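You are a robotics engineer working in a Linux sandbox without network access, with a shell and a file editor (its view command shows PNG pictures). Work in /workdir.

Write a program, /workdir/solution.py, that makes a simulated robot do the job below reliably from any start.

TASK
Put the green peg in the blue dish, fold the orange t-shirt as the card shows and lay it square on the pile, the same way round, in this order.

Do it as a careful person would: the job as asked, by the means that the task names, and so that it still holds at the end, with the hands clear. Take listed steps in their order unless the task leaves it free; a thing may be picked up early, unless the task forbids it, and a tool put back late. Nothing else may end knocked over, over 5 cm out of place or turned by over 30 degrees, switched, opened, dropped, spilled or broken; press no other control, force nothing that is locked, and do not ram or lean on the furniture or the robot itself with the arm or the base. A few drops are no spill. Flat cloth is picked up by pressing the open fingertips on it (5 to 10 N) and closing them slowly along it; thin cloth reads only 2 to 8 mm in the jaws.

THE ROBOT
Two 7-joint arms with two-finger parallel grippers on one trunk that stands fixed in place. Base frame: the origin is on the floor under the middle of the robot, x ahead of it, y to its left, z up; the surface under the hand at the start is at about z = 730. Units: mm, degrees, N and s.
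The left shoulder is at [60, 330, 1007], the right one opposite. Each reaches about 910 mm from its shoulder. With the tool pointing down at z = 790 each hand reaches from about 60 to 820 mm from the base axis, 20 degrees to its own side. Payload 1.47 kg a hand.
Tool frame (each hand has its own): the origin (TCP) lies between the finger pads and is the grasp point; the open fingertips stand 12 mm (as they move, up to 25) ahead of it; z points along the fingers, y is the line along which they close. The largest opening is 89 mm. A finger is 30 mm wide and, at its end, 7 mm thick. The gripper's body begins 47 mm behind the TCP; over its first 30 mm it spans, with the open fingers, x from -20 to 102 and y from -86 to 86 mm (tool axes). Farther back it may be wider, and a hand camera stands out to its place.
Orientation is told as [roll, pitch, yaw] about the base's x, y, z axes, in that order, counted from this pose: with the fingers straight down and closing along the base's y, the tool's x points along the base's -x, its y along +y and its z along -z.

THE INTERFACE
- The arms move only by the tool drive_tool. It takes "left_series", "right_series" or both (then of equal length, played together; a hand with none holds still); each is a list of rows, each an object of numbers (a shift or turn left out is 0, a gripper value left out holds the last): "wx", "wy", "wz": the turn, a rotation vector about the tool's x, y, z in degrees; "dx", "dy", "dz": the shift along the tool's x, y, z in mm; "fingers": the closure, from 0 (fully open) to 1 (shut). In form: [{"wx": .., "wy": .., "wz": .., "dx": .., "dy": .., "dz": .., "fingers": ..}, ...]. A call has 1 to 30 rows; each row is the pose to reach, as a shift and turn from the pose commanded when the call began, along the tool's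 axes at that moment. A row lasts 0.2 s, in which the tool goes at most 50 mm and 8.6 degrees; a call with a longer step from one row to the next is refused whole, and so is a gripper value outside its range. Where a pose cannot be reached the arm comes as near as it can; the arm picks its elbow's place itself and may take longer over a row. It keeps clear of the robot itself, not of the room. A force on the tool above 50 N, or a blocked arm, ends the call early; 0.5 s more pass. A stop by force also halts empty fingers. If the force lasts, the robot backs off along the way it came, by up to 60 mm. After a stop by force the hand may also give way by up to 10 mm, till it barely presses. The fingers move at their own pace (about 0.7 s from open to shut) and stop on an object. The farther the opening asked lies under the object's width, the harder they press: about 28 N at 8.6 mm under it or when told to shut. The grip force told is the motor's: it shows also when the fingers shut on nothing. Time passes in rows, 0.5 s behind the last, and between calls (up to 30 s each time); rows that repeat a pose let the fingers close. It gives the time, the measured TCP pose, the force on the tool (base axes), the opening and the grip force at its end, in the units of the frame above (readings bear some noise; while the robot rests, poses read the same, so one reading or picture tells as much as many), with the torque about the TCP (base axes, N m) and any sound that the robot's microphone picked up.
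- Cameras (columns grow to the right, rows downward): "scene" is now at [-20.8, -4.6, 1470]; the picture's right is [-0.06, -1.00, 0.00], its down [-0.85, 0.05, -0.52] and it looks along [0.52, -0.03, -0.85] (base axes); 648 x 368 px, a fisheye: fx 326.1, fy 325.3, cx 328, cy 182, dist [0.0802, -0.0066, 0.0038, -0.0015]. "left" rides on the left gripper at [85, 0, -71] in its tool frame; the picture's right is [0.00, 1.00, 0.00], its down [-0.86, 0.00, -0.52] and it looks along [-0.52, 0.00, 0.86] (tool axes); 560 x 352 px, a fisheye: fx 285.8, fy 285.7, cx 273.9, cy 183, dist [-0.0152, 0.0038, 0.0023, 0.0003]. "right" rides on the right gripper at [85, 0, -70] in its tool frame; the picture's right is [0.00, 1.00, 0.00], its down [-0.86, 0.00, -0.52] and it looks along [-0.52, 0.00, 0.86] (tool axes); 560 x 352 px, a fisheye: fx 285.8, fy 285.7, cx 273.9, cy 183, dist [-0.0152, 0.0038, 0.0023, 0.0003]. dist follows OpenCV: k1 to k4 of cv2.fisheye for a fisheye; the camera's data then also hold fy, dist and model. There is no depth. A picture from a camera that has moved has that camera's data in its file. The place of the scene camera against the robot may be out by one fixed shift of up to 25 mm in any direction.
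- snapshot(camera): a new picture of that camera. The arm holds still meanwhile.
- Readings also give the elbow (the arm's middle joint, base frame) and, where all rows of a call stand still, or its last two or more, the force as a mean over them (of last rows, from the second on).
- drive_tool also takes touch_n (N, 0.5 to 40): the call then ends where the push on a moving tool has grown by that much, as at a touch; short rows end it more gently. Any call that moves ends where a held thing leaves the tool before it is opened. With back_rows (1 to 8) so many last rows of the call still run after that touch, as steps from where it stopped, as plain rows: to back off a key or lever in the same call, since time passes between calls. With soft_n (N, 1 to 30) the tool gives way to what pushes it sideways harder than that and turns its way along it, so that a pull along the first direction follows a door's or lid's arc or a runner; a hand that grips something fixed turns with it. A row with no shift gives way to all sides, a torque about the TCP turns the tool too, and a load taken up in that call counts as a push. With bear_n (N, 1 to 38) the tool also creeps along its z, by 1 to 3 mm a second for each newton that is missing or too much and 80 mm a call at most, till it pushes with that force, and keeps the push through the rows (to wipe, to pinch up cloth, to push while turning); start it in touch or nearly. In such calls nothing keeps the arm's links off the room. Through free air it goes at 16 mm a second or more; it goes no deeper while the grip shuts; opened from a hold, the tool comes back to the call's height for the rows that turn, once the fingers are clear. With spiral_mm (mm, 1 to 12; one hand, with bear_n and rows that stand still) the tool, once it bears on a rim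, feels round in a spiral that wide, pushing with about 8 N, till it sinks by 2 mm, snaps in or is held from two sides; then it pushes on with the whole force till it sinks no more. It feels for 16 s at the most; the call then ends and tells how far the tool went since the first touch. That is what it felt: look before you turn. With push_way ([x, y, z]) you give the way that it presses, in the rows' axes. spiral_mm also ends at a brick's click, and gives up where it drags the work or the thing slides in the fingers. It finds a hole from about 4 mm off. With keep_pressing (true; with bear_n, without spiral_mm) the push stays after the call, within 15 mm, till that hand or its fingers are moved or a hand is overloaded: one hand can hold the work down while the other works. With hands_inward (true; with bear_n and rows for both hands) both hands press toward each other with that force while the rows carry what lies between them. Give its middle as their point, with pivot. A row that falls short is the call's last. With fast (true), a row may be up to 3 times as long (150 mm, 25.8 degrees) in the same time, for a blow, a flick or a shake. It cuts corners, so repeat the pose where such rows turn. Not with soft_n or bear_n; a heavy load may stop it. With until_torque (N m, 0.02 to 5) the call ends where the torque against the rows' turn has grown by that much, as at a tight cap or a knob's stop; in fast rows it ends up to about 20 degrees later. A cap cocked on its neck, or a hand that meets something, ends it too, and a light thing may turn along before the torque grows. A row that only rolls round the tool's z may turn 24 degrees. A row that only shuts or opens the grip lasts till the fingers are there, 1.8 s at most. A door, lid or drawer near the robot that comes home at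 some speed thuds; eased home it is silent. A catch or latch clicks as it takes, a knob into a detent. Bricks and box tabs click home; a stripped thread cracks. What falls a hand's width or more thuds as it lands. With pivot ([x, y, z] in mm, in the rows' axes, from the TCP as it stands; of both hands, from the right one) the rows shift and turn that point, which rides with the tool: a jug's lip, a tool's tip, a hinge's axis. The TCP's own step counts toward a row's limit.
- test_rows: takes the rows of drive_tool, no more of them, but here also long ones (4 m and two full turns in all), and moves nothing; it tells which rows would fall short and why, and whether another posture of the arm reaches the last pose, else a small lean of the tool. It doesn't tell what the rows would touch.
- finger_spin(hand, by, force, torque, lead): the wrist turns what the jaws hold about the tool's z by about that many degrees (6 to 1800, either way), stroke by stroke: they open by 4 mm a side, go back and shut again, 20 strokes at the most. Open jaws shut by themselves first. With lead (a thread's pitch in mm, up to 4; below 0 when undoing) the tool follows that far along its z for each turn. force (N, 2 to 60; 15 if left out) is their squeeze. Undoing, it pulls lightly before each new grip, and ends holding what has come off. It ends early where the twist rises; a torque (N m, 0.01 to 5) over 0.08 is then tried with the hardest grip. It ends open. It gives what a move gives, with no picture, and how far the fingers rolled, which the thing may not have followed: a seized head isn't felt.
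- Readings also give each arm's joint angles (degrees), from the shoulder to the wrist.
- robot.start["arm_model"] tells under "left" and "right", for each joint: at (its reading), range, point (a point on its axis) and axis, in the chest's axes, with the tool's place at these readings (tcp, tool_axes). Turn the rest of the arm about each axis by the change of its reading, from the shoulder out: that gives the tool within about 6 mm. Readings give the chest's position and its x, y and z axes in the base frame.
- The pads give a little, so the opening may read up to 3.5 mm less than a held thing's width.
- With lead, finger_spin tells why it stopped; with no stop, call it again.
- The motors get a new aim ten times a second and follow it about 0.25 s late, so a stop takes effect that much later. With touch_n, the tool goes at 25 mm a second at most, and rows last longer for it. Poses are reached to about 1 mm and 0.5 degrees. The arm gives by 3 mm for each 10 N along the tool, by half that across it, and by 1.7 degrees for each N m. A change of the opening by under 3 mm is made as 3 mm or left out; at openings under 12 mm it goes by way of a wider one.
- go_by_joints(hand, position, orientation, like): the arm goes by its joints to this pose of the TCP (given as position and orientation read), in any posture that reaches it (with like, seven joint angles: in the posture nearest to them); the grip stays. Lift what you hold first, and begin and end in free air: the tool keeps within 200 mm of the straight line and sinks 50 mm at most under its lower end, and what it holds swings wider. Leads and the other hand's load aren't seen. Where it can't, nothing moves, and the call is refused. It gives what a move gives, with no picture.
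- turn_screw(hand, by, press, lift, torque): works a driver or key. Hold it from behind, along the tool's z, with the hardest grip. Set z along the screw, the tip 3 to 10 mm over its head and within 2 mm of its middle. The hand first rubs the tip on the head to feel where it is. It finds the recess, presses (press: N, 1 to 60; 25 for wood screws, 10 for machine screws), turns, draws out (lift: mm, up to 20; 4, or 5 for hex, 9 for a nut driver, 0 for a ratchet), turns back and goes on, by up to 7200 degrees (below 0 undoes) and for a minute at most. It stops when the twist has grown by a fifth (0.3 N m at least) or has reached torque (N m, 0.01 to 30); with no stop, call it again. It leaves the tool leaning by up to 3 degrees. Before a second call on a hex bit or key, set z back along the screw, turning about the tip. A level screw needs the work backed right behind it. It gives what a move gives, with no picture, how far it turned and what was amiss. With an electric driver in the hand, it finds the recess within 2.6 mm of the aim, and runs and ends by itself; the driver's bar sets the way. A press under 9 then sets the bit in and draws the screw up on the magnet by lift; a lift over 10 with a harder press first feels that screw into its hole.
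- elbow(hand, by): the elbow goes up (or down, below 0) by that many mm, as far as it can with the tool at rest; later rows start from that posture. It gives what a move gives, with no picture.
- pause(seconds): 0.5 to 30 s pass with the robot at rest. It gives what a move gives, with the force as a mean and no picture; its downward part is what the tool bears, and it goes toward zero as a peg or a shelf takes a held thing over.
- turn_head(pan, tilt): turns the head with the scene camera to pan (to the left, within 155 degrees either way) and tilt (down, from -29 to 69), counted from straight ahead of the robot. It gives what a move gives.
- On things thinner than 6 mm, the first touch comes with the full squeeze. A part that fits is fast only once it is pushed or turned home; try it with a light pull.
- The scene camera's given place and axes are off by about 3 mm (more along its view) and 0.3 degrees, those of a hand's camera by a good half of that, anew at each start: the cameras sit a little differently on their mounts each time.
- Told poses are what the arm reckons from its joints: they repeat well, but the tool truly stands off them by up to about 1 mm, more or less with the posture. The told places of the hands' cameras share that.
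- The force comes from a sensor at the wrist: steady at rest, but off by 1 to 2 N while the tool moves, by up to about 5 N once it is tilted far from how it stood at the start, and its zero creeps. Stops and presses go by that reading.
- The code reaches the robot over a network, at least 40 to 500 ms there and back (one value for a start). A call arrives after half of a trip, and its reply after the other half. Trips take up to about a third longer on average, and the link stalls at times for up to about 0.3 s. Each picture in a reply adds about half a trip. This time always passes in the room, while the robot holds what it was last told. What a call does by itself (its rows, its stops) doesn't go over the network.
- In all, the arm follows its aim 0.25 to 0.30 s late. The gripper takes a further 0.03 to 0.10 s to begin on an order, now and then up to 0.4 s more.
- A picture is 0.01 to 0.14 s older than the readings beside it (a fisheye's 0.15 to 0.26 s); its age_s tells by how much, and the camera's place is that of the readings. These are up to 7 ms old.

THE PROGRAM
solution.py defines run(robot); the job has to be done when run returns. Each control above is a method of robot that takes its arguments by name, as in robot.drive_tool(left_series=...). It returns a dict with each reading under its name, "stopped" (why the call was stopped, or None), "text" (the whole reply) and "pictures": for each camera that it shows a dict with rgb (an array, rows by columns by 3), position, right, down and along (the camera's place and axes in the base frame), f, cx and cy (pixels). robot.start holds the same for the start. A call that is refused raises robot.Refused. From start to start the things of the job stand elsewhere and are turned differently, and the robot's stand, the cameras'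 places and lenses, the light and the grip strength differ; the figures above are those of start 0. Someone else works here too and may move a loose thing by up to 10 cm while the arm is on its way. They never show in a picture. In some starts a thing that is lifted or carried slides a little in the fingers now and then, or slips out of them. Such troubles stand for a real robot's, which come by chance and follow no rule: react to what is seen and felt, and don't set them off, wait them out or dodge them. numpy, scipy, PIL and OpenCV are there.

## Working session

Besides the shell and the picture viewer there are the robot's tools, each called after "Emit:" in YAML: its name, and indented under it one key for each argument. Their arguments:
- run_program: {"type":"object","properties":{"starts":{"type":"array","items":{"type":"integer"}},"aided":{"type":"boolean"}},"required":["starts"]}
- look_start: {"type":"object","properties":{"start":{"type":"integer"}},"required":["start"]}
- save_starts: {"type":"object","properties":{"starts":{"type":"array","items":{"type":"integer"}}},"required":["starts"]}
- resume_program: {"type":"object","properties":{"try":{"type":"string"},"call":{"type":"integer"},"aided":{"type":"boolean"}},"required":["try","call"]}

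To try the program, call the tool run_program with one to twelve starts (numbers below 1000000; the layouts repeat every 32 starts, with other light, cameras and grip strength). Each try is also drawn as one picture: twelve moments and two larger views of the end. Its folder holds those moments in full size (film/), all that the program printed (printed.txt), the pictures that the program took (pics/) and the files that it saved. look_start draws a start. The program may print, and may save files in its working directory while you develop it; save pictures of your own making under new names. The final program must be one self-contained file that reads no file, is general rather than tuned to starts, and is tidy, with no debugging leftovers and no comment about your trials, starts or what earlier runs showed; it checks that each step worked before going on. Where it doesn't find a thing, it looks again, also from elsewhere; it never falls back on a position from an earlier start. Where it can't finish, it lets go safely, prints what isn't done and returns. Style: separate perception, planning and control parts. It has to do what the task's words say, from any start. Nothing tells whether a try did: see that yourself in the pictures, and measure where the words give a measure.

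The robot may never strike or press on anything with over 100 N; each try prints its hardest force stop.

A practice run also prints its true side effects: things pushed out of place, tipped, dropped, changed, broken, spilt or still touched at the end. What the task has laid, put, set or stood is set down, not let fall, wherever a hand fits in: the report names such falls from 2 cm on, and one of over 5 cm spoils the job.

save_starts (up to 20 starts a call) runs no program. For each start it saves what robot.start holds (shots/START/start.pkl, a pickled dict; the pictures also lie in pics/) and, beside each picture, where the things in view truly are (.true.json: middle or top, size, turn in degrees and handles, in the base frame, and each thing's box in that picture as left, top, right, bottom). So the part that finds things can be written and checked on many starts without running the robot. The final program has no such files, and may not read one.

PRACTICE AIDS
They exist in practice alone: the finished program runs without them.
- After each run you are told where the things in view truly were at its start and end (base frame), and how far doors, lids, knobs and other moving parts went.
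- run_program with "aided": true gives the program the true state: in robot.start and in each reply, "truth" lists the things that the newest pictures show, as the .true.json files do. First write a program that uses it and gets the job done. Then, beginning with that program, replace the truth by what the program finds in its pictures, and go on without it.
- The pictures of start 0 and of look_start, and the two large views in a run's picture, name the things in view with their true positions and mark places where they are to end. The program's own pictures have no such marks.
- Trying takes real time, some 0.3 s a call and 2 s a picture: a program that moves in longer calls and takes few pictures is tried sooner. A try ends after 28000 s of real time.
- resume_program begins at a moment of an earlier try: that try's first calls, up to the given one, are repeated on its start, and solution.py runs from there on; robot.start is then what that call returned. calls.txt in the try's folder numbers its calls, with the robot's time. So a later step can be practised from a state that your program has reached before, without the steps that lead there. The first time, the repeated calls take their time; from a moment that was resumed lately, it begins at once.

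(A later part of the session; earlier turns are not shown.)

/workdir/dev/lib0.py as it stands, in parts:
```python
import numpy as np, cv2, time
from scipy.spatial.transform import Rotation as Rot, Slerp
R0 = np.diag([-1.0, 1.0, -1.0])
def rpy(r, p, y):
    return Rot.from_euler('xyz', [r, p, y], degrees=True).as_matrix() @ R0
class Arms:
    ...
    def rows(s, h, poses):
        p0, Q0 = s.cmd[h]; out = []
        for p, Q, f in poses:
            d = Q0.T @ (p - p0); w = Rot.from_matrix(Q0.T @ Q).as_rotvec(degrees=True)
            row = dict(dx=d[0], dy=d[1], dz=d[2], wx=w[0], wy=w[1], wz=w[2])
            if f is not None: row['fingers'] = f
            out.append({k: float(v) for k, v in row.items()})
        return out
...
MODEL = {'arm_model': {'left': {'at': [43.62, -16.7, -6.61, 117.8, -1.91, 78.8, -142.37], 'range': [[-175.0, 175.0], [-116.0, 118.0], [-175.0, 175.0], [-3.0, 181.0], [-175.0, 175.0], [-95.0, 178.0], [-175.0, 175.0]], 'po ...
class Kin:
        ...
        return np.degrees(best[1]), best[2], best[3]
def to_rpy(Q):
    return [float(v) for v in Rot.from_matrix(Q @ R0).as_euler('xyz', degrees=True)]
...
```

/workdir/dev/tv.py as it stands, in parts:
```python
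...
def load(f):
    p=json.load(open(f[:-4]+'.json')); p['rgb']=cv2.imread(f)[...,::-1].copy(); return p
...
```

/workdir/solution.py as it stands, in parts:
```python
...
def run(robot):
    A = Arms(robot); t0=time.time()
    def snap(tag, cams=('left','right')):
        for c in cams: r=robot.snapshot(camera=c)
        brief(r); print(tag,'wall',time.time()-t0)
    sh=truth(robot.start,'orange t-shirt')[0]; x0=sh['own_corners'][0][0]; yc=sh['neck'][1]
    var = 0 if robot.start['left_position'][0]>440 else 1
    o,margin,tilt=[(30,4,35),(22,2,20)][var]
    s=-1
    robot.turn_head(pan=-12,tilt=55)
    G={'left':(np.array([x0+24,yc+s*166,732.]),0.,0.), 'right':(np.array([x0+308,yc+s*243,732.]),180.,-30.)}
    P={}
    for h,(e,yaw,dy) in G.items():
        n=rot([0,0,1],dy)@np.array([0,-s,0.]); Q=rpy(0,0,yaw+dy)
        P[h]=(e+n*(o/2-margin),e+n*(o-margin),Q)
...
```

View /workdir/dev/m1.png

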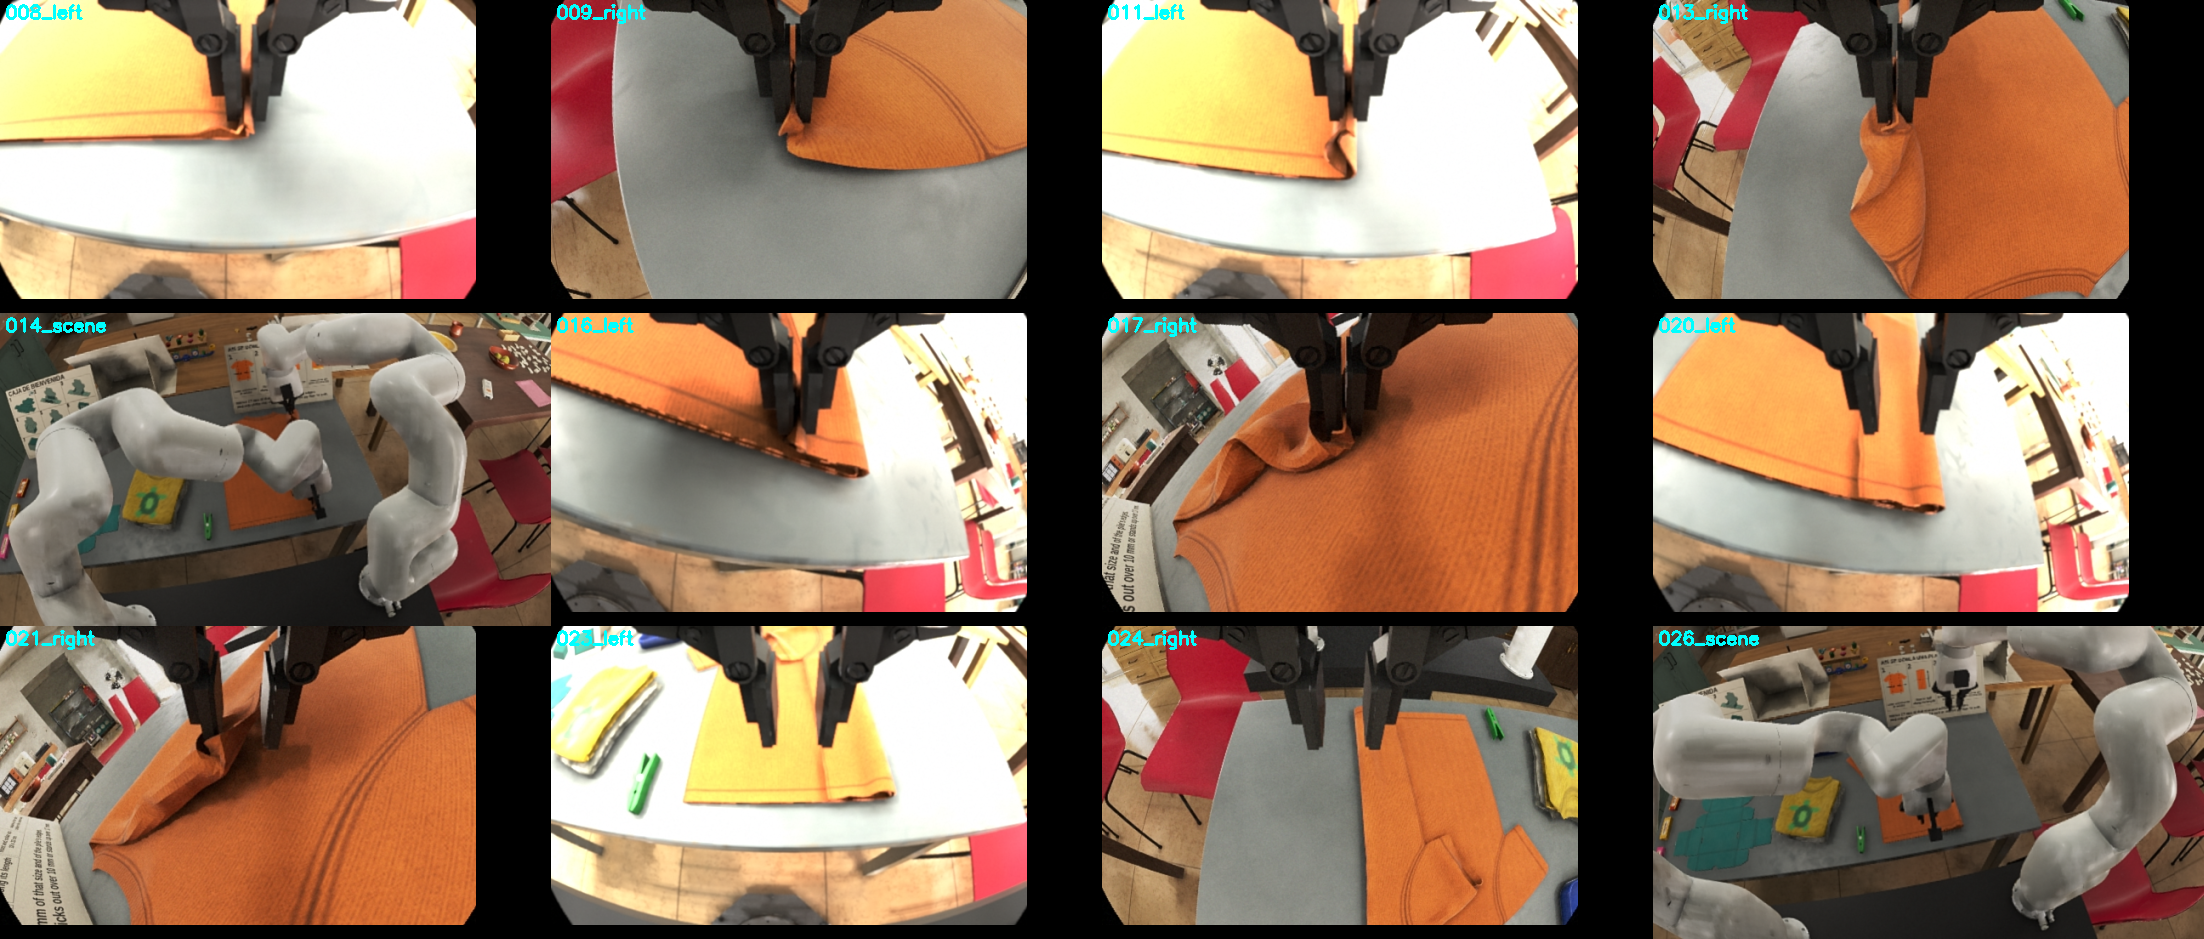

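View /workdir/dev/m2.png

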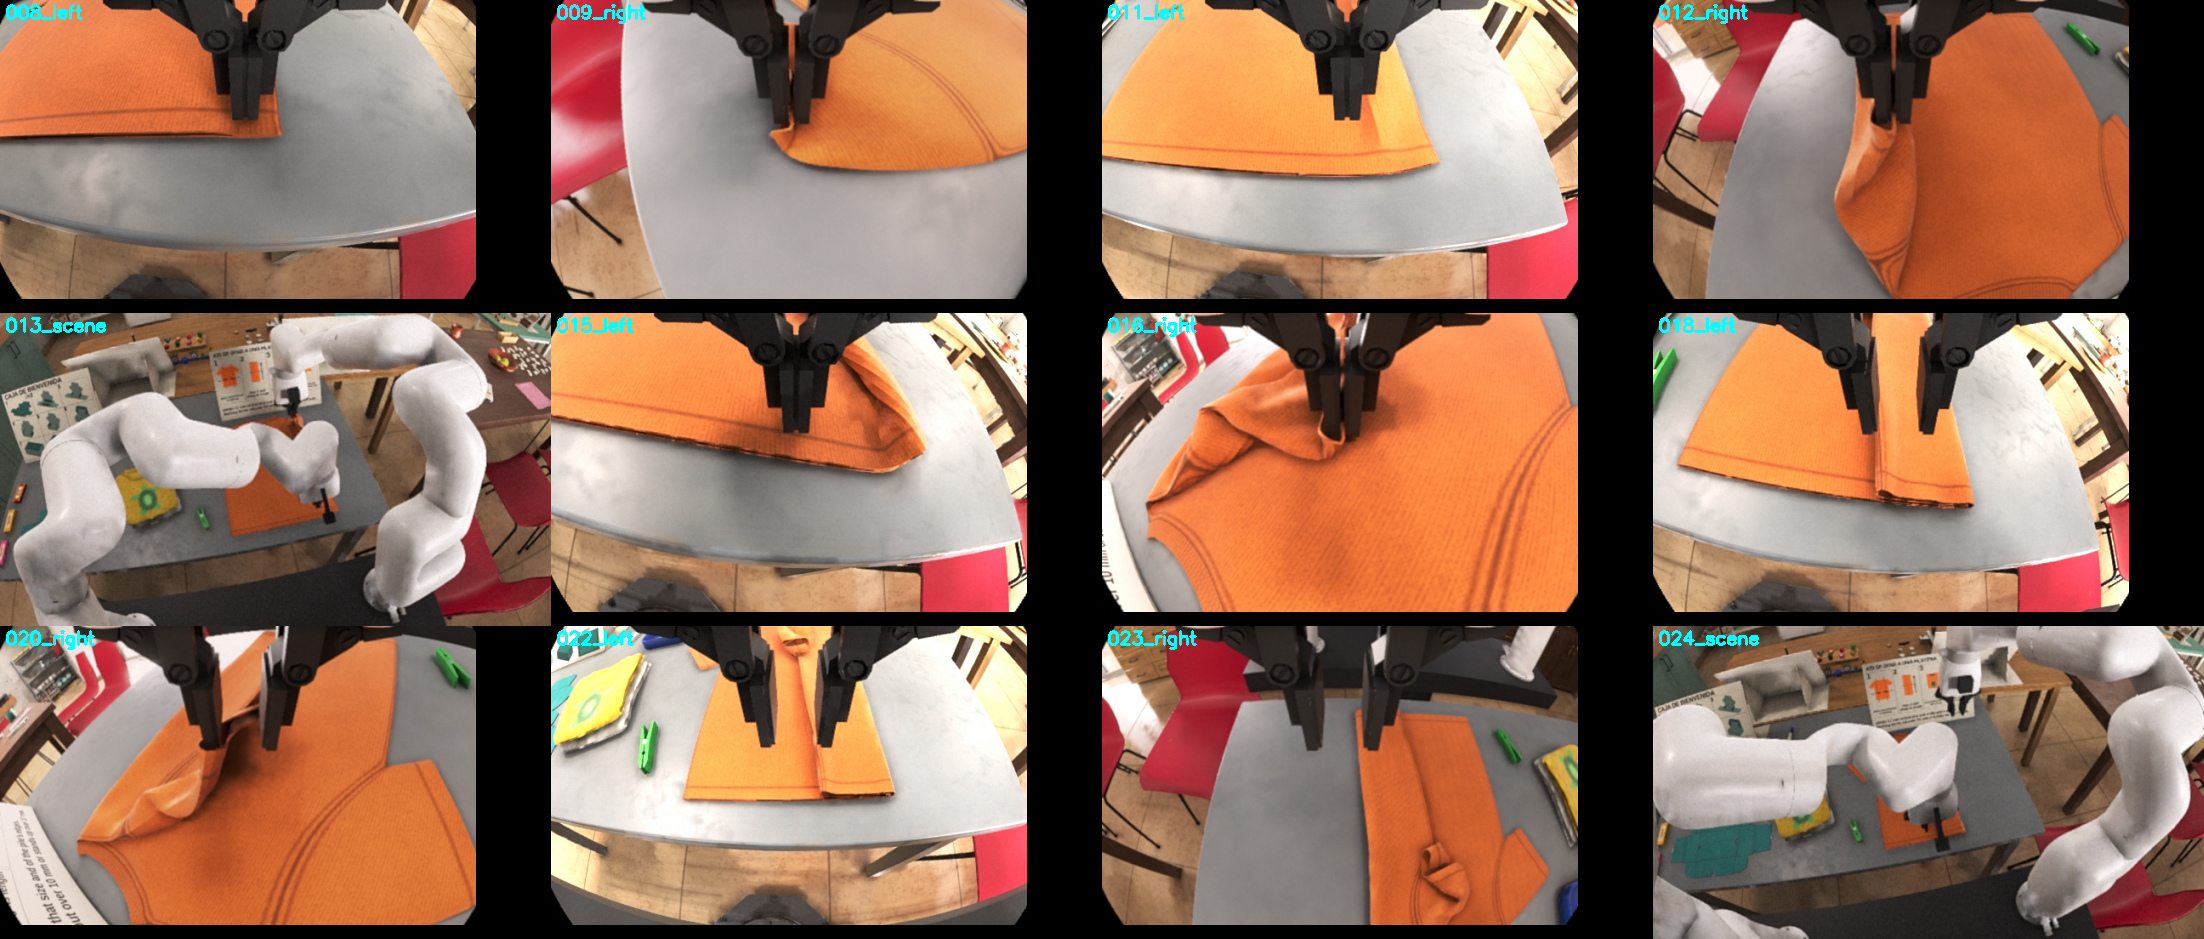

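```bash
cd /workdir; python3 - <<'E'
import pickle,re
s=open('dev/lib0.py').read()
kin=open('dev/kin.py').read().split('def to_rpy')[0]
ids={tuple(pickle.load(open(f'shots/{i}/start.pkl','rb'))['left_position']):i for i in range(20)}
model=[l for l in s.split('\n') if l.startswith('MODEL =')][0]
open('dev/lib1.py','w').write('''import numpy as np, cv2, time
from scipy.spatial.transform import Rotation as Rot
R0 = np.diag([-1.0, 1.0, -1.0])
IDS = '''+repr(ids)+'\n'+model+'\n'+kin+'''
T0=time.time()
def log(*a):
    with open('log.txt','a') as f: print(*a,file=f)
def start_id(robot): return IDS.get(tuple(robot.start['left_position']))
def truth(r, name): return [t for t in r['truth'] if t['name'] == name]
def clos(o): return float(np.clip(1 - o / 89., 0, 1))
def pose(p, yaw=0., lean=(0, 0), o=89.): return np.array([*p, yaw, *lean, o], float)
def axes(P): return Rot.from_rotvec([P[5], -P[4], 0], degrees=True).as_matrix() @ Rot.from_euler('z', P[3], degrees=True).as_matrix() @ R0
def tcp(P): return P[:3] - 25 * axes(P)[:, 2]
def shifted(P, d=(0,0,0), o=None, lean=None, yaw=None):
    P = P.copy(); P[:3] += d
    if o is not None: P[6] = o
    if lean is not None: P[4:6] = lean
    if yaw is not None: P[3] = yaw
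    return P
class Arms:
    def __init__(s, robot):
        s.r = robot; s.last = robot.start; s.at = {}; s.kin = {k: Kin(MODEL, k) for k in ('left', 'right')}
        for h in ('left', 'right'): s.at[h] = s.meas(h, 140 if h == 'left' else -160)
    def meas(s, h, near):
        Q = Rot.from_euler('xyz', s.last[h + '_orientation'], degrees=True).as_matrix() @ R0
        z = Q[:, 2]; n = np.hypot(z[0], z[1]); lean = z[:2] / max(n, 1e-9) * np.degrees(np.arctan2(n, -z[2]))
        Y = Rot.from_rotvec([lean[1], -lean[0], 0], degrees=True).as_matrix().T @ Q @ R0
        yaw = np.degrees(np.arctan2(Y[1, 0], Y[0, 0])); yaw = near + (yaw - near + 180) % 360 - 180
        o = s.last[h + '_opening']
        return pose(np.array(s.last[h + '_position']) + 25 * z, yaw, lean, 0 if s.last[h + '_gripper_force'] > 2 else o)
    def play(s, paths, tag='', **opts):
        N = len(next(iter(paths.values())))
        for i in range(0, N, 30):
            kw = {}
            for h, path in paths.items():
                p0, Q0 = tcp(s.at[h]), axes(s.at[h]); rows = []
                for P in path[i:i + 30]:
                    v = [*(Q0.T @ (tcp(P) - p0)), *Rot.from_matrix(Q0.T @ axes(P)).as_rotvec(degrees=True), clos(P[6])]
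                    rows.append(dict(zip(('dx', 'dy', 'dz', 'wx', 'wy', 'wz', 'fingers'), map(float, v))))
                kw[h + '_series'] = rows
            r = s.last = s.r.drive_tool(**kw, **opts)
            odd = [l for l in r['text'].split('\\n') if ': [' not in l and not l.split(':')[0].endswith(('time', 'opening', 'force'))]
            bad = r['stopped'] or any('reach' in l for l in odd)
            for h, path in paths.items():
                P = path[i:i + 30][-1].copy(); M = s.meas(h, (P[3] + s.at[h][3]) / 2)
                if bad: P[:6] = M[:6]
                elif opts: P[:3] = M[:3]
                s.at[h] = P
            log(f"[{tag}] t={r['time']} w={time.time()-T0:.0f}", *[f"| {h[0]} {np.round(s.meas(h, s.at[h][3])[:6],1).tolist()} F{r[h+'_ft_force']} o{r[h+'_opening']} g{r[h+'_gripper_force']} J{np.round(r[h+'_joint angles']).astype(int).tolist()}" for h in paths], *odd)
            if bad: break
        return s.last
    def line(s, frm, goals, step=45., turn=8., n=None):
        N = 1
        for h, P in goals.items():
            d = P - frm[h]; ang = np.hypot(abs(d[3]), np.hypot(d[4], d[5])) * (1.08 if abs(d[3]) > 1 and np.abs(d[4:6]).max() > 1 else 1)
            N = max(N, int(np.ceil((np.linalg.norm(d[:3]) + .44 * np.hypot(d[4], d[5])) / step)), int(np.ceil(ang / turn)))
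        N = max(N, n or 1)
        return {h: [np.r_[(frm[h] + (P - frm[h]) * k / N)[:6], P[6]] for k in range(1, N + 1)] for h, P in goals.items()}
    def via(s, *legs, tag='', step=45., **opts):
        frm = dict(s.at); paths = {h: [] for h in legs[0]}
        for g in legs:
            for h, p in s.line(frm, g, step).items(): paths[h] += p; frm[h] = p[-1]
        return s.play(paths, tag, **opts)
    def snap(s, *cams):
        for c in cams: r = s.r.snapshot(camera=c)
        for t in r.get('truth') or []:
            if t['name'] == 'orange t-shirt': log('     ', {k: v for k, v in t.items() if k not in ('name', 'box', 'corners')})
        return r
def pinch(A, grips, o=32., margin=5., drop=1.5, tag='pinch', force=6, z=730.):
    """grips: hand -> (edge xy, inward unit xy, yaw). Returns hand -> xy of the held material point."""
    above, down, paths, held = {}, {}, {}, {}
    for h, (e, n, yaw) in grips.items():
        e, n = np.array(e, float), np.array(n, float); lean = n * np.degrees(drop / (o + 7))
        down[h] = pose([*(e + n * (o / 2 - margin)), z + 2 + drop], yaw, lean, o); above[h] = shifted(down[h], (0, 0, 40))
        ops = [o, o, o] + list(np.arange(o - 5, 11.9, -5)) + [0, 0]
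        lead = ops[1:] + [0]
        paths[h] = [shifted(down[h], [*(n * (o - max(k, 3)) / 2), 0], o=q) for k, q in zip(lead, ops)]
        held[h] = e + n * (o - margin)
    A.via(above, down, tag=tag + ' approach')
    A.play(paths, tag, bear_n=force)
    return held
def topdown(A, h, x, y, z=1030):
    return pose([x, y, z], 0 if h == 'left' else -180, o=89)
''')
E
cat dev/lib1.py > solution.py; cat >> solution.py <<'E'
def run(robot):
    A = Arms(robot); sid = start_id(robot)
    sh=truth(robot.start,'orange t-shirt')[0]; x0=sh['own_corners'][0][0]; yc=sh['neck'][1]
    two,tilt,hf,drag,over={1:(1,0,.85,0,0),2:(1,-20,.85,0,0),8:(1,25,.85,0,0),15:(0,0,1.0,0,0),18:(0,-20,.9,0,10),6:(1,0,.85,60,0)}[sid]
    log('VARIANT',sid,two,tilt,hf,drag,over)
    s=-1; n=np.array([0,-s,0.])
    G={'right':((x0+333,yc+s*258),n[:2],-180.)}
    if two: G['left']=((x0+22,yc+s*166),n[:2],0.)
    A.via({'right':pose([x0+300,yc+s*258,900],-180,o=32),'left':pose([x0+22,yc+100,900],0,o=32)},tag='go')
    held=pinch(A,G)
    A.snap('left','right')
    if drag:
        A.via({h:shifted(A.at[h],(0,0,20)) for h in G},{h:shifted(A.at[h],(0,s*drag,20)) for h in G},step=20,tag='drag'); A.snap('right')
        yc+=s*drag
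        for h in G: held[h][1]+=s*drag
    f=92; paths={}
    for h in G:
        L=s*(held[h][1]-yc)-f; paths[h]=[]
        for t in np.arange(2 if drag else 1,15)/14:
            a=np.pi*t
            v=f+L*np.cos(a)+(6-over)*t; z=733+hf*L*np.sin(a)+10*min(1,3*t)*(1 if hf<1 else t)
            paths[h].append(pose([held[h][0],yc+s*v,z],G[h][2],(0,s*tilt*np.clip((t-.3)/.6,0,1)),0))
    A.play(paths,'arc'); A.snap('left','right')
    paths={}
    for h in G:
        P=A.at[h]; up=np.array([0,0,1.]); k=abs(np.sin(np.radians(tilt)))*8
        paths[h]=[shifted(P,up*k,18),shifted(P,up*k,18),shifted(P,n*12+up*k,18),shifted(P,n*26+up*(k+1),18),shifted(P,n*36+up*(k+12),18),shifted(P,n*36+up*(k+45),18,lean=P[4:6]*.7)]
    A.play(paths,'release'); A.snap('right')
    A.via({'left':pose([x0+30,yc+250,950],0),'right':pose([x0+300,yc,1030],-180)},tag='look'); A.snap('left','right')
E
```

```text
(no output)
```

Emit:
run_program:
  starts: [1,2,8,15,18,6]
  aided: true

```text
start 1: the program ran to its end; ended at 31 s after 13 calls; force stops 0; side effects: none; picture: runs/006_start1/film.png
truly, at the start (base frame, mm): green peg middle [323.0, 105.0, 738.0], turned -3.0 degrees; kid dish top [727.0, 225.0, 735.0], turned -90.0 degrees; orange t-shirt middle [536.0, -115.0, 732.0], its own corners (two of the hem, then the upper outer ends) [[305.0, -282.0, 732.0], [305.0, 51.0, 732.0], [651.0, 137.0, 733.0], [651.0, -367.0, 733.0]], the middle of its top edge [739.0, -115.0, 732.0], 100% lying open; folded t-shirt middle [465.0, 264.0, 761.0], turned -105.0 degrees; folded t-shirt middle [461.0, 256.0, 740.0], turned -108.0 degrees; teal mailer right inner wall middle [406.0, 427.0, 731.0], turned to -0.0 degrees (shut 90.0, open 0.0); teal mailer right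 wall top middle [406.0, 459.0, 731.0], turned to -0.0 degrees (shut 90.0, open 0.0); blue dish middle [727.0, 225.0, 744.0], turned -90.0 degrees; teal mailer right outer wall middle [406.0, 492.0, 731.0], turned to -0.0 degrees (shut 90.0, open 0.0); teal mailer right back ear middle [486.0, 503.0, 731.0], turned to 0.0 degrees (shut 90.0, open 0.0); teal mailer right front ear middle [326.0, 503.0, 731.0], turned to -0.0 degrees (shut 90.0, open 0.0)
truly, at the end (base frame, mm): green peg middle [323.0, 105.0, 738.0], turned -3.0 degrees; kid dish top [727.0, 225.0, 735.0], turned -90.0 degrees; orange t-shirt middle [534.0, -76.0, 734.0], its own corners (two of the hem, then the upper outer ends) [[309.0, -144.0, 741.0], [302.0, 51.0, 732.0], [647.0, 142.0, 732.0], [638.0, -47.0, 744.0]], the middle of its top edge [737.0, -105.0, 732.0], 78% lying open; folded t-shirt middle [465.0, 264.0, 761.0], turned -105.0 degrees; folded t-shirt middle [461.0, 256.0, 740.0], turned -108.0 degrees; folding card middle [861.0, -223.0, 845.0], turned -89.0 degrees; teal mailer right inner wall middle [406.0, 427.0, 731.0], turned to -0.0 degrees (shut 90.0, open 0.0); teal mailer right wall top middle [406.0, 459.0, 731.0], turned to -0.0 degrees (shut 90.0, open 0.0); teal mailer right outer wall middle [406.0, 492.0, 731.0], turned to -0.0 degrees (shut 90.0, open 0.0); teal mailer right front ear middle [326.0, 503.0, 731.0], turned to -0.0 degrees (shut 90.0, open 0.0)
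truly, parts that move: teal mailer right inner wall turns from 90 (shut) to 0 (open) degrees: -0 at the start, -0 to -0 on the way, -0 at the end; teal mailer right wall top turns from 90 (shut) to 0 (open) degrees: -0 at the start, -0 to -0 on the way, -0 at the end; teal mailer right outer wall turns from 90 (shut) to 0 (open) degrees: -0 at the start, -0 to -0 on the way, -0 at the end; teal mailer right back ear turns from 90 (shut) to 0 (open) degrees: 0 at the start, 0 to 0 on the way, 0 at the end; teal mailer right front ear turns from 90 (shut) to 0 (open) degrees: -0 at the start, -0 to -0 on the way, -0 at the end

start 2: the program ran to its end; ended at 31 s after 13 calls; force stops 0; side effects: none; picture: runs/006_start2/film.png
truly, at the start (base frame, mm): green peg middle [474.0, 86.0, 738.0], turned -27.0 degrees; kid dish top [727.0, 225.0, 735.0], turned -90.0 degrees; orange t-shirt middle [536.0, -115.0, 732.0], its own corners (two of the hem, then the upper outer ends) [[304.0, -282.0, 732.0], [305.0, 51.0, 732.0], [651.0, 137.0, 733.0], [651.0, -368.0, 733.0]], the middle of its top edge [739.0, -115.0, 732.0], 100% lying open; folded t-shirt middle [450.0, 251.0, 761.0], turned -82.0 degrees; folded t-shirt middle [452.0, 248.0, 740.0], turned -85.0 degrees; teal mailer right inner wall middle [406.0, 427.0, 731.0], turned to -0.0 degrees (shut 90.0, open 0.0); teal mailer right wall top middle [406.0, 459.0, 731.0], turned to -0.0 degrees (shut 90.0, open 0.0); folding card middle [854.0, -200.0, 845.0], turned -92.0 degrees; teal mailer right outer wall middle [406.0, 492.0, 731.0], turned to -0.0 degrees (shut 90.0, open 0.0); blue dish middle [727.0, 225.0, 744.0], turned -90.0 degrees; teal mailer right back ear middle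 [486.0, 502.0, 731.0], turned to 0.0 degrees (shut 90.0, open 0.0); teal mailer right front ear middle [327.0, 503.0, 731.0], turned to -0.0 degrees (shut 90.0, open 0.0)
truly, at the end (base frame, mm): green peg middle [474.0, 86.0, 738.0], turned -27.0 degrees; kid dish top [727.0, 225.0, 735.0], turned -90.0 degrees; orange t-shirt middle [534.0, -83.0, 735.0], its own corners (two of the hem, then the upper outer ends) [[306.0, -135.0, 756.0], [305.0, 49.0, 732.0], [652.0, 132.0, 732.0], [649.0, -62.0, 741.0]], the middle of its top edge [735.0, -122.0, 732.0], 76% lying open; folded t-shirt middle [450.0, 251.0, 761.0], turned -82.0 degrees; folded t-shirt middle [452.0, 248.0, 740.0], turned -85.0 degrees; folding card middle [854.0, -200.0, 845.0], turned -92.0 degrees; teal mailer right inner wall middle [406.0, 427.0, 731.0], turned to -0.0 degrees (shut 90.0, open 0.0); teal mailer right wall top middle [406.0, 459.0, 731.0], turned to -0.0 degrees (shut 90.0, open 0.0); teal mailer right outer wall middle [406.0, 492.0, 731.0], turned to -0.0 degrees (shut 90.0, open 0.0); teal mailer right front ear middle [327.0, 503.0, 731.0], turned to -0.0 degrees (shut 90.0, open 0.0)
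truly, parts that move: teal mailer right inner wall turns from 90 (shut) to 0 (open) degrees: -0 at the start, -0 to -0 on the way, -0 at the end; teal mailer right wall top turns from 90 (shut) to 0 (open) degrees: -0 at the start, -0 to -0 on the way, -0 at the end; teal mailer right outer wall turns from 90 (shut) to 0 (open) degrees: -0 at the start, -0 to -0 on the way, -0 at the end; teal mailer right back ear turns from 90 (shut) to 0 (open) degrees: 0 at the start, 0 to 0 on the way, 0 at the end; teal mailer right front ear turns from 90 (shut) to 0 (open) degrees: -0 at the start, -0 to -0 on the way, -0 at the end

start 8: the program crashed; ended at 8 s after 3 calls; force stops 0; side effects: none; picture: runs/006_start8/film.png
truly, at the start (base frame, mm): green peg middle [442.0, 103.0, 738.0], turned -24.0 degrees; kid dish top [727.0, 225.0, 735.0], turned -90.0 degrees; orange t-shirt middle [536.0, -115.0, 732.0], its own corners (two of the hem, then the upper outer ends) [[305.0, -282.0, 732.0], [305.0, 51.0, 732.0], [651.0, 137.0, 733.0], [651.0, -367.0, 733.0]], the middle of its top edge [739.0, -115.0, 732.0], 100% lying open; folded t-shirt middle [464.0, 288.0, 761.0], turned -95.0 degrees; folded t-shirt middle [462.0, 275.0, 740.0], turned -98.0 degrees; teal mailer right inner wall middle [406.0, 427.0, 731.0], turned to -0.0 degrees (shut 90.0, open 0.0); folding card middle [867.0, -202.0, 845.0], turned -90.0 degrees; blue dish middle [727.0, 225.0, 744.0], turned -90.0 degrees; teal mailer right wall top middle [406.0, 459.0, 731.0], turned to -0.0 degrees (shut 90.0, open 0.0); teal mailer right outer wall middle [406.0, 492.0, 731.0], turned to -0.0 degrees (shut 90.0, open 0.0)
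truly, at the end (base frame, mm): green peg middle [442.0, 103.0, 738.0], turned -24.0 degrees; kid dish top [727.0, 225.0, 735.0], turned -90.0 degrees; orange t-shirt middle [536.0, -115.0, 732.0], its own corners (two of the hem, then the upper outer ends) [[305.0, -282.0, 732.0], [305.0, 51.0, 732.0], [651.0, 137.0, 733.0], [651.0, -367.0, 733.0]], the middle of its top edge [739.0, -115.0, 732.0], 100% lying open; folding card middle [867.0, -202.0, 845.0], turned -90.0 degrees
truly, parts that move: teal mailer right inner wall turns from 90 (shut) to 0 (open) degrees: -0 at the start, -0 to -0 on the way, -0 at the end; teal mailer right wall top turns from 90 (shut) to 0 (open) degrees: -0 at the start, -0 to -0 on the way, -0 at the end; teal mailer right outer wall turns from 90 (shut) to 0 (open) degrees: -0 at the start, -0 to -0 on the way, -0 at the end
Traceback (most recent call last):
  File "solution.py", line 138, in run
    held=pinch(A,G)
  File "solution.py", line 125, in pinch
    A.play(paths, tag, bear_n=force)
    ~~~~~~^^^^^^^^^^^^^^^^^^^^^^^^^^
  File "solution.py", line 86, in play
    r = s.last = s.r.drive_tool(**kw, **opts)
                 ~~~~~~~~~~~~~~^^^^^^^^^^^^^^
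Refused: row 1 steps farther than a row can; nothing moved

start 15: the program ran to its end; ended at 24 s after 13 calls; force stops 0; side effects: none; picture: runs/006_start15/film.png
truly, at the start (base frame, mm): green peg middle [446.0, 104.0, 738.0], turned 24.0 degrees; kid dish top [727.0, 225.0, 735.0], turned -90.0 degrees; orange t-shirt middle [536.0, -115.0, 732.0], its own corners (two of the hem, then the upper outer ends) [[304.0, -282.0, 732.0], [305.0, 51.0, 732.0], [651.0, 137.0, 733.0], [651.0, -368.0, 733.0]], the middle of its top edge [739.0, -115.0, 732.0], 100% lying open; folded t-shirt middle [513.0, 279.0, 761.0], turned -68.0 degrees; folded t-shirt middle [515.0, 272.0, 740.0], turned -71.0 degrees; teal mailer right inner wall middle [406.0, 427.0, 731.0], turned to -0.0 degrees (shut 90.0, open 0.0); teal mailer right wall top middle [406.0, 459.0, 731.0], turned to -0.0 degrees (shut 90.0, open 0.0); teal mailer right outer wall middle [406.0, 492.0, 731.0], turned to -0.0 degrees (shut 90.0, open 0.0); teal mailer right front ear middle [327.0, 503.0, 731.0], turned to -0.0 degrees (shut 90.0, open 0.0); teal mailer right back ear middle [486.0, 502.0, 731.0], turned to 0.0 degrees (shut 90.0, open 0.0); blue dish middle [727.0, 225.0, 744.0], turned -90.0 degrees
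truly, at the end (base frame, mm): green peg middle [446.0, 104.0, 738.0], turned 24.0 degrees; kid dish top [727.0, 225.0, 735.0], turned -90.0 degrees; orange t-shirt middle [536.0, -85.0, 734.0], its own corners (two of the hem, then the upper outer ends) [[345.0, -275.0, 734.0], [305.0, 50.0, 732.0], [651.0, 137.0, 732.0], [636.0, -48.0, 743.0]], the middle of its top edge [738.0, -116.0, 732.0], 81% lying open; folded t-shirt middle [513.0, 279.0, 761.0], turned -68.0 degrees; folded t-shirt middle [515.0, 272.0, 740.0], turned -71.0 degrees; folding card middle [859.0, -179.0, 845.0], turned -90.0 degrees; teal mailer right inner wall middle [406.0, 427.0, 731.0], turned to -0.0 degrees (shut 90.0, open 0.0); teal mailer right wall top middle [406.0, 459.0, 731.0], turned to -0.0 degrees (shut 90.0, open 0.0); teal mailer right outer wall middle [406.0, 492.0, 731.0], turned to -0.0 degrees (shut 90.0, open 0.0); teal mailer right front ear middle [327.0, 503.0, 731.0], turned to -0.0 degrees (shut 90.0, open 0.0)
truly, parts that move: teal mailer right inner wall turns from 90 (shut) to 0 (open) degrees: -0 at the start, -0 to -0 on the way, -0 at the end; teal mailer right wall top turns from 90 (shut) to 0 (open) degrees: -0 at the start, -0 to -0 on the way, -0 at the end; teal mailer right outer wall turns from 90 (shut) to 0 (open) degrees: -0 at the start, -0 to -0 on the way, -0 at the end; teal mailer right front ear turns from 90 (shut) to 0 (open) degrees: -0 at the start, -0 to -0 on the way, -0 at the end; teal mailer right back ear turns from 90 (shut) to 0 (open) degrees: 0 at the start, 0 to 0 on the way, 0 at the end

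start 18: the program ran to its end; ended at 23 s after 13 calls; force stops 0; side effects: none; picture: runs/006_start18/film.png
truly, at the start (base frame, mm): green peg middle [376.0, 121.0, 738.0], turned 16.0 degrees; kid dish top [727.0, 225.0, 735.0], turned -90.0 degrees; orange t-shirt middle [536.0, -115.0, 732.0], its own corners (two of the hem, then the upper outer ends) [[304.0, -282.0, 732.0], [305.0, 51.0, 732.0], [651.0, 137.0, 733.0], [651.0, -368.0, 733.0]], the middle of its top edge [739.0, -115.0, 732.0], 100% lying open; folded t-shirt middle [501.0, 297.0, 761.0], turned -74.0 degrees; folded t-shirt middle [503.0, 294.0, 740.0], turned -76.0 degrees; teal mailer right inner wall middle [406.0, 427.0, 731.0], turned to -0.0 degrees (shut 90.0, open 0.0); teal mailer right wall top middle [406.0, 459.0, 731.0], turned to -0.0 degrees (shut 90.0, open 0.0)
truly, at the end (base frame, mm): green peg middle [376.0, 121.0, 738.0], turned 16.0 degrees; kid dish top [727.0, 225.0, 735.0], turned -90.0 degrees; orange t-shirt middle [536.0, -84.0, 734.0], its own corners (two of the hem, then the upper outer ends) [[350.0, -262.0, 735.0], [306.0, 50.0, 732.0], [652.0, 134.0, 732.0], [643.0, -44.0, 741.0]], the middle of its top edge [738.0, -117.0, 732.0], 79% lying open; folded t-shirt middle [501.0, 297.0, 761.0], turned -74.0 degrees; folded t-shirt middle [503.0, 294.0, 740.0], turned -76.0 degrees; folding card middle [859.0, -169.0, 845.0], turned -87.0 degrees; teal mailer right inner wall middle [406.0, 427.0, 731.0], turned to -0.0 degrees (shut 90.0, open 0.0); teal mailer right wall top middle [406.0, 459.0, 731.0], turned to -0.0 degrees (shut 90.0, open 0.0); teal mailer right outer wall middle [406.0, 492.0, 731.0], turned to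 -0.0 degrees (shut 90.0, open 0.0); teal mailer right front ear middle [327.0, 503.0, 731.0], turned to -0.0 degrees (shut 90.0, open 0.0)
truly, parts that move: teal mailer right inner wall turns from 90 (shut) to 0 (open) degrees: -0 at the start, -0 to -0 on the way, -0 at the end; teal mailer right wall top turns from 90 (shut) to 0 (open) degrees: -0 at the start, -0 to -0 on the way, -0 at the end; teal mailer right outer wall turns from 90 (shut) to 0 (open) degrees: -0 at the start, -0 to -0 on the way, -0 at the end; teal mailer right front ear turns from 90 (shut) to 0 (open) degrees: -0 at the start, -0 to -0 on the way, -0 at the end

start 6: the program ran to its end; ended at 31 s after 15 calls; force stops 0; side effects: none; picture: runs/006_start6/film.png
truly, at the start (base frame, mm): green peg middle [444.0, 135.0, 738.0], turned 8.0 degrees; kid dish top [677.0, 225.0, 735.0], turned -90.0 degrees; orange t-shirt middle [486.0, -115.0, 732.0], its own corners (two of the hem, then the upper outer ends) [[254.0, -282.0, 732.0], [255.0, 51.0, 732.0], [601.0, 137.0, 733.0], [601.0, -368.0, 733.0]], the middle of its top edge [689.0, -115.0, 732.0], 100% lying open; folded t-shirt middle [383.0, 289.0, 761.0], turned -89.0 degrees; folded t-shirt middle [382.0, 280.0, 740.0], turned -92.0 degrees; blue dish middle [677.0, 225.0, 744.0], turned -90.0 degrees; teal mailer right inner wall middle [356.0, 427.0, 731.0], turned to -0.0 degrees (shut 90.0, open 0.0); teal mailer right wall top middle [356.0, 459.0, 731.0], turned to -0.0 degrees (shut 90.0, open 0.0); teal mailer right back ear middle [436.0, 502.0, 731.0], turned to 0.0 degrees (shut 90.0, open 0.0); teal mailer right lid wing middle [517.0, 511.0, 731.0], turned to 0.0 degrees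 (shut 90.0, open 0.0); teal mailer right outer wall middle [356.0, 492.0, 731.0], turned to -0.0 degrees (shut 90.0, open 0.0); felt pen middle [761.0, 371.0, 737.0], turned 86.0 degrees; teal mailer right front ear middle [277.0, 503.0, 731.0], turned to -0.0 degrees (shut 90.0, open 0.0); felt pen cap middle [817.0, 367.0, 737.0], turned 86.0 degrees; folding card middle [805.0, -216.0, 845.0], turned -89.0 degrees
truly, at the end (base frame, mm): green peg middle [444.0, 135.0, 738.0], turned 8.0 degrees; kid dish top [677.0, 225.0, 735.0], turned -90.0 degrees; orange t-shirt middle [484.0, -135.0, 734.0], its own corners (two of the hem, then the upper outer ends) [[254.0, -186.0, 744.0], [257.0, -4.0, 732.0], [602.0, 78.0, 731.0], [588.0, -104.0, 745.0]], the middle of its top edge [684.0, -171.0, 732.0], 75% lying open; folded t-shirt middle [383.0, 289.0, 761.0], turned -89.0 degrees; folded t-shirt middle [382.0, 280.0, 740.0], turned -92.0 degrees; folding card middle [805.0, -216.0, 845.0], turned -89.0 degrees; teal mailer right inner wall middle [356.0, 427.0, 731.0], turned to -0.0 degrees (shut 90.0, open 0.0)
truly, parts that move: teal mailer right inner wall turns from 90 (shut) to 0 (open) degrees: -0 at the start, -0 to -0 on the way, -0 at the end; teal mailer right wall top turns from 90 (shut) to 0 (open) degrees: -0 at the start, -0 to -0 on the way, -0 at the end; teal mailer right back ear turns from 90 (shut) to 0 (open) degrees: 0 at the start, 0 to 0 on the way, 0 at the end; teal mailer right lid wing turns from 90 (shut) to 0 (open) degrees: 0 at the start, 0 to 0 on the way, 0 at the end; teal mailer right outer wall turns from 90 (shut) to 0 (open) degrees: -0 at the start, -0 to -0 on the way, -0 at the end; teal mailer right front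 ear turns from 90 (shut) to 0 (open) degrees: -0 at the start, -0 to -0 on the way, -0 at the end
```

```bash
cd /workdir; ls runs/006_start1; for d in $(ls -d runs/006*); do grep -E "VARI|^\[pinch\]|look|reach|centre" $d/log.txt | sed -E 's/ J\[[^]]*\]//g' | cut -c1-230; done
```

```text
calls.txt
film
film.png
log.txt
pics
printed.txt
solution.py
VARIANT 1 1 0 0.85 0 0
[pinch] t=15.8 w=65 | r [640.1, -348.4, 731.9, -180.0, 0.6, 2.1] F[0.4, -0.9, 6.9] o2.7 g4.9 | l [327.6, -257.3, 731.5, 0.2, -0.0, 1.9] F[0.5, -0.7, 5.8] o2.7 g9.4
      {'centre': [536.0, -117.0, 732.0], 'top_z': 746.0, 'own_corners': [[307.0, -259.0, 732.0], [303.0, 48.0, 732.0], [650.0, 135.0, 732.0], [650.0, -349.0, 731.0]], 'lies_open': 1.0, 'neck': [738.0, -117.0, 732.0]}
      {'centre': [534.0, -85.0, 735.0], 'top_z': 762.0, 'own_corners': [[305.0, -165.0, 739.0], [303.0, 48.0, 732.0], [650.0, 135.0, 732.0], [646.0, -73.0, 738.0]], 'lies_open': 0.78, 'neck': [737.0, -118.0, 732.0]}
      {'centre': [534.0, -76.0, 734.0], 'top_z': 750.0, 'own_corners': [[309.0, -144.0, 741.0], [302.0, 51.0, 732.0], [647.0, 142.0, 732.0], [638.0, -47.0, 744.0]], 'lies_open': 0.78, 'neck': [737.0, -105.0, 732.0]}
[look] t=29.3 w=141 | l [334.2, 137.8, 944.5, -0.2, 0.2, -0.2] F[-0.2, 0.1, 0.0] o88.7 g0.0 | r [603.2, -113.9, 1024.8, -180.0, 0.3, 0.2] F[-0.1, -0.2, -0.1] o88.4 g0.0
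      {'centre': [534.0, -76.0, 734.0], 'top_z': 750.0, 'own_corners': [[309.0, -144.0, 741.0], [302.0, 51.0, 732.0], [647.0, 142.0, 732.0], [638.0, -47.0, 744.0]], 'lies_open': 0.78, 'neck': [737.0, -105.0, 732.0]}
VARIANT 15 0 0 1.0 0 0
[pinch] t=14.2 w=48 | r [638.5, -348.6, 731.4, -180.0, 0.2, 2.4] F[0.7, -1.4, 5.3] o2.8 g4.4
      {'centre': [537.0, -116.0, 732.0], 'top_z': 739.0, 'own_corners': [[304.0, -282.0, 732.0], [305.0, 51.0, 732.0], [651.0, 137.0, 732.0], [651.0, -350.0, 732.0]], 'lies_open': 1.0, 'neck': [739.0, -116.0, 732.0]}
      {'centre': [536.0, -86.0, 735.0], 'top_z': 756.0, 'own_corners': [[345.0, -275.0, 734.0], [305.0, 49.0, 732.0], [651.0, 137.0, 732.0], [648.0, -73.0, 738.0]], 'lies_open': 0.81, 'neck': [738.0, -116.0, 732.0]}
      {'centre': [536.0, -85.0, 734.0], 'top_z': 756.0, 'own_corners': [[345.0, -275.0, 734.0], [305.0, 50.0, 732.0], [651.0, 137.0, 732.0], [636.0, -48.0, 743.0]], 'lies_open': 0.81, 'neck': [738.0, -116.0, 732.0]}
[look] t=23.3 w=104 | l [333.6, 135.3, 949.3, 0.1, -0.1, -0.0] F[0.1, -0.1, -0.4] o88.5 g0.0 | r [601.7, -113.6, 1025.3, -180.2, -0.1, 0.2] F[0.5, -0.4, -0.8] o88.8 g0.1
      {'centre': [536.0, -85.0, 734.0], 'top_z': 756.0, 'own_corners': [[345.0, -275.0, 734.0], [305.0, 50.0, 732.0], [651.0, 137.0, 732.0], [636.0, -48.0, 743.0]], 'lies_open': 0.81, 'neck': [738.0, -116.0, 732.0]}
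VARIANT 18 0 -20 0.9 0 10
[pinch] t=14.0 w=45 | r [639.1, -347.5, 731.6, -179.9, 0.1, 2.1] F[0.0, -0.4, 5.9] o2.9 g4.8
      {'centre': [536.0, -115.0, 732.0], 'top_z': 740.0, 'own_corners': [[304.0, -282.0, 732.0], [305.0, 51.0, 732.0], [651.0, 137.0, 733.0], [651.0, -348.0, 732.0]], 'lies_open': 1.0, 'neck': [739.0, -115.0, 732.0]}
      {'centre': [536.0, -83.0, 735.0], 'top_z': 760.0, 'own_corners': [[350.0, -261.0, 737.0], [304.0, 50.0, 732.0], [651.0, 137.0, 732.0], [647.0, -64.0, 740.0]], 'lies_open': 0.79, 'neck': [739.0, -115.0, 732.0]}
      {'centre': [536.0, -84.0, 734.0], 'top_z': 760.0, 'own_corners': [[350.0, -262.0, 735.0], [306.0, 50.0, 732.0], [652.0, 134.0, 732.0], [643.0, -44.0, 741.0]], 'lies_open': 0.79, 'neck': [738.0, -117.0, 732.0]}
[look] t=22.6 w=94 | l [334.0, 135.0, 949.9, 0.1, 0.1, 0.0] F[0.4, 0.1, -0.1] o88.8 g0.1 | r [602.1, -114.0, 1026.1, -180.1, 0.2, 0.2] F[0.1, 0.2, 0.1] o88.8 g0.1
      {'centre': [536.0, -84.0, 734.0], 'top_z': 760.0, 'own_corners': [[350.0, -262.0, 735.0], [306.0, 50.0, 732.0], [652.0, 134.0, 732.0], [643.0, -44.0, 741.0]], 'lies_open': 0.79, 'neck': [738.0, -117.0, 732.0]}
VARIANT 2 1 -20 0.85 0 0
[pinch] t=16.3 w=90 | r [638.2, -347.4, 731.0, -180.0, 0.1, 2.2] F[-0.9, -0.2, 6.7] o2.9 g5.0 | l [326.7, -257.0, 731.4, 0.0, 0.1, 2.0] F[0.0, -1.0, 6.3] o4.0 g27.7
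      {'centre': [536.0, -116.0, 732.0], 'top_z': 744.0, 'own_corners': [[304.0, -258.0, 733.0], [304.0, 49.0, 732.0], [650.0, 136.0, 732.0], [649.0, -349.0, 731.0]], 'lies_open': 1.0, 'neck': [738.0, -116.0, 732.0]}
      {'centre': [534.0, -84.0, 734.0], 'top_z': 756.0, 'own_corners': [[304.0, -165.0, 738.0], [304.0, 50.0, 732.0], [651.0, 135.0, 732.0], [647.0, -75.0, 740.0]], 'lies_open': 0.78, 'neck': [736.0, -118.0, 732.0]}
[release] t=26.7 w=195 | r [636.0, -38.9, 786.9, -180.1, 0.0, 13.8] F[-0.4, -0.5, -0.3] o17.6 g0.1 | l [325.2, -127.8, 757.2, -0.2, -0.0, 19.1] F[0.0, -0.2, -0.1] o18.4 g0.0 left hand out of reach, approached as far as the arm can
      {'centre': [534.0, -83.0, 735.0], 'top_z': 757.0, 'own_corners': [[306.0, -134.0, 756.0], [305.0, 49.0, 732.0], [652.0, 132.0, 732.0], [649.0, -61.0, 741.0]], 'lies_open': 0.76, 'neck': [735.0, -122.0, 732.0]}
[look] t=29.8 w=203 | l [332.2, 135.7, 949.6, 0.2, 0.3, 0.0] F[0.0, -0.1, -0.2] o88.9 g0.1 | r [603.8, -114.8, 1030.4, -179.7, 0.2, 0.3] F[-0.1, -0.2, 0.1] o88.9 g0.1
      {'centre': [534.0, -83.0, 735.0], 'top_z': 756.0, 'own_corners': [[306.0, -135.0, 756.0], [305.0, 49.0, 732.0], [652.0, 132.0, 732.0], [649.0, -62.0, 741.0]], 'lies_open': 0.76, 'neck': [735.0, -122.0, 732.0]}
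VARIANT 6 1 0 0.85 60 0
[pinch] t=15.9 w=67 | r [587.7, -348.5, 731.7, -180.2, 0.1, 2.2] F[0.2, -0.6, 5.5] o2.9 g6.0 | l [277.1, -258.0, 731.4, -0.2, 0.0, 1.8] F[-0.7, 0.1, 7.7] o4.0 g21.5
      {'centre': [486.0, -117.0, 732.0], 'top_z': 744.0, 'own_corners': [[256.0, -258.0, 734.0], [254.0, 48.0, 732.0], [600.0, 136.0, 732.0], [601.0, -349.0, 735.0]], 'lies_open': 1.0, 'neck': [688.0, -117.0, 732.0]}
      {'centre': [485.0, -174.0, 733.0], 'top_z': 759.0, 'own_corners': [[254.0, -315.0, 747.0], [255.0, -6.0, 732.0], [601.0, 78.0, 732.0], [600.0, -407.0, 752.0]], 'lies_open': 1.0, 'neck': [687.0, -175.0, 732.0]}
      {'centre': [485.0, -141.0, 734.0], 'top_z': 751.0, 'own_corners': [[253.0, -224.0, 738.0], [255.0, -7.0, 732.0], [601.0, 78.0, 732.0], [599.0, -133.0, 743.0]], 'lies_open': 0.77, 'neck': [687.0, -176.0, 732.0]}
      {'centre': [484.0, -135.0, 734.0], 'top_z': 750.0, 'own_corners': [[254.0, -186.0, 744.0], [257.0, -4.0, 732.0], [602.0, 78.0, 731.0], [588.0, -104.0, 745.0]], 'lies_open': 0.75, 'neck': [684.0, -171.0, 732.0]}
[look] t=30.5 w=191 | l [283.4, 77.9, 943.5, 0.2, 0.0, -0.1] F[0.0, 0.0, 0.0] o88.9 g0.1 | r [553.0, -173.6, 1026.5, -179.9, -0.1, 0.1] F[-0.6, 0.0, 0.4] o88.9 g0.0
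      {'centre': [484.0, -135.0, 734.0], 'top_z': 750.0, 'own_corners': [[254.0, -186.0, 744.0], [257.0, -4.0, 732.0], [602.0, 78.0, 731.0], [588.0, -104.0, 745.0]], 'lies_open': 0.75, 'neck': [684.0, -171.0, 732.0]}
VARIANT 8 1 25 0.85 0 0
[pinch approach] t=7.9 w=8 | r [629.0, -364.9, 810.1, -179.9, -0.0, 1.3] F[0.3, 0.2, 0.5] o31.7 g0.1 | l [326.6, -187.5, 814.5, 0.2, -0.1, 1.4] F[-0.5, 0.4, 0.5] o31.7 g0.0 left hand out of reach, approached as far as the arm can:
```

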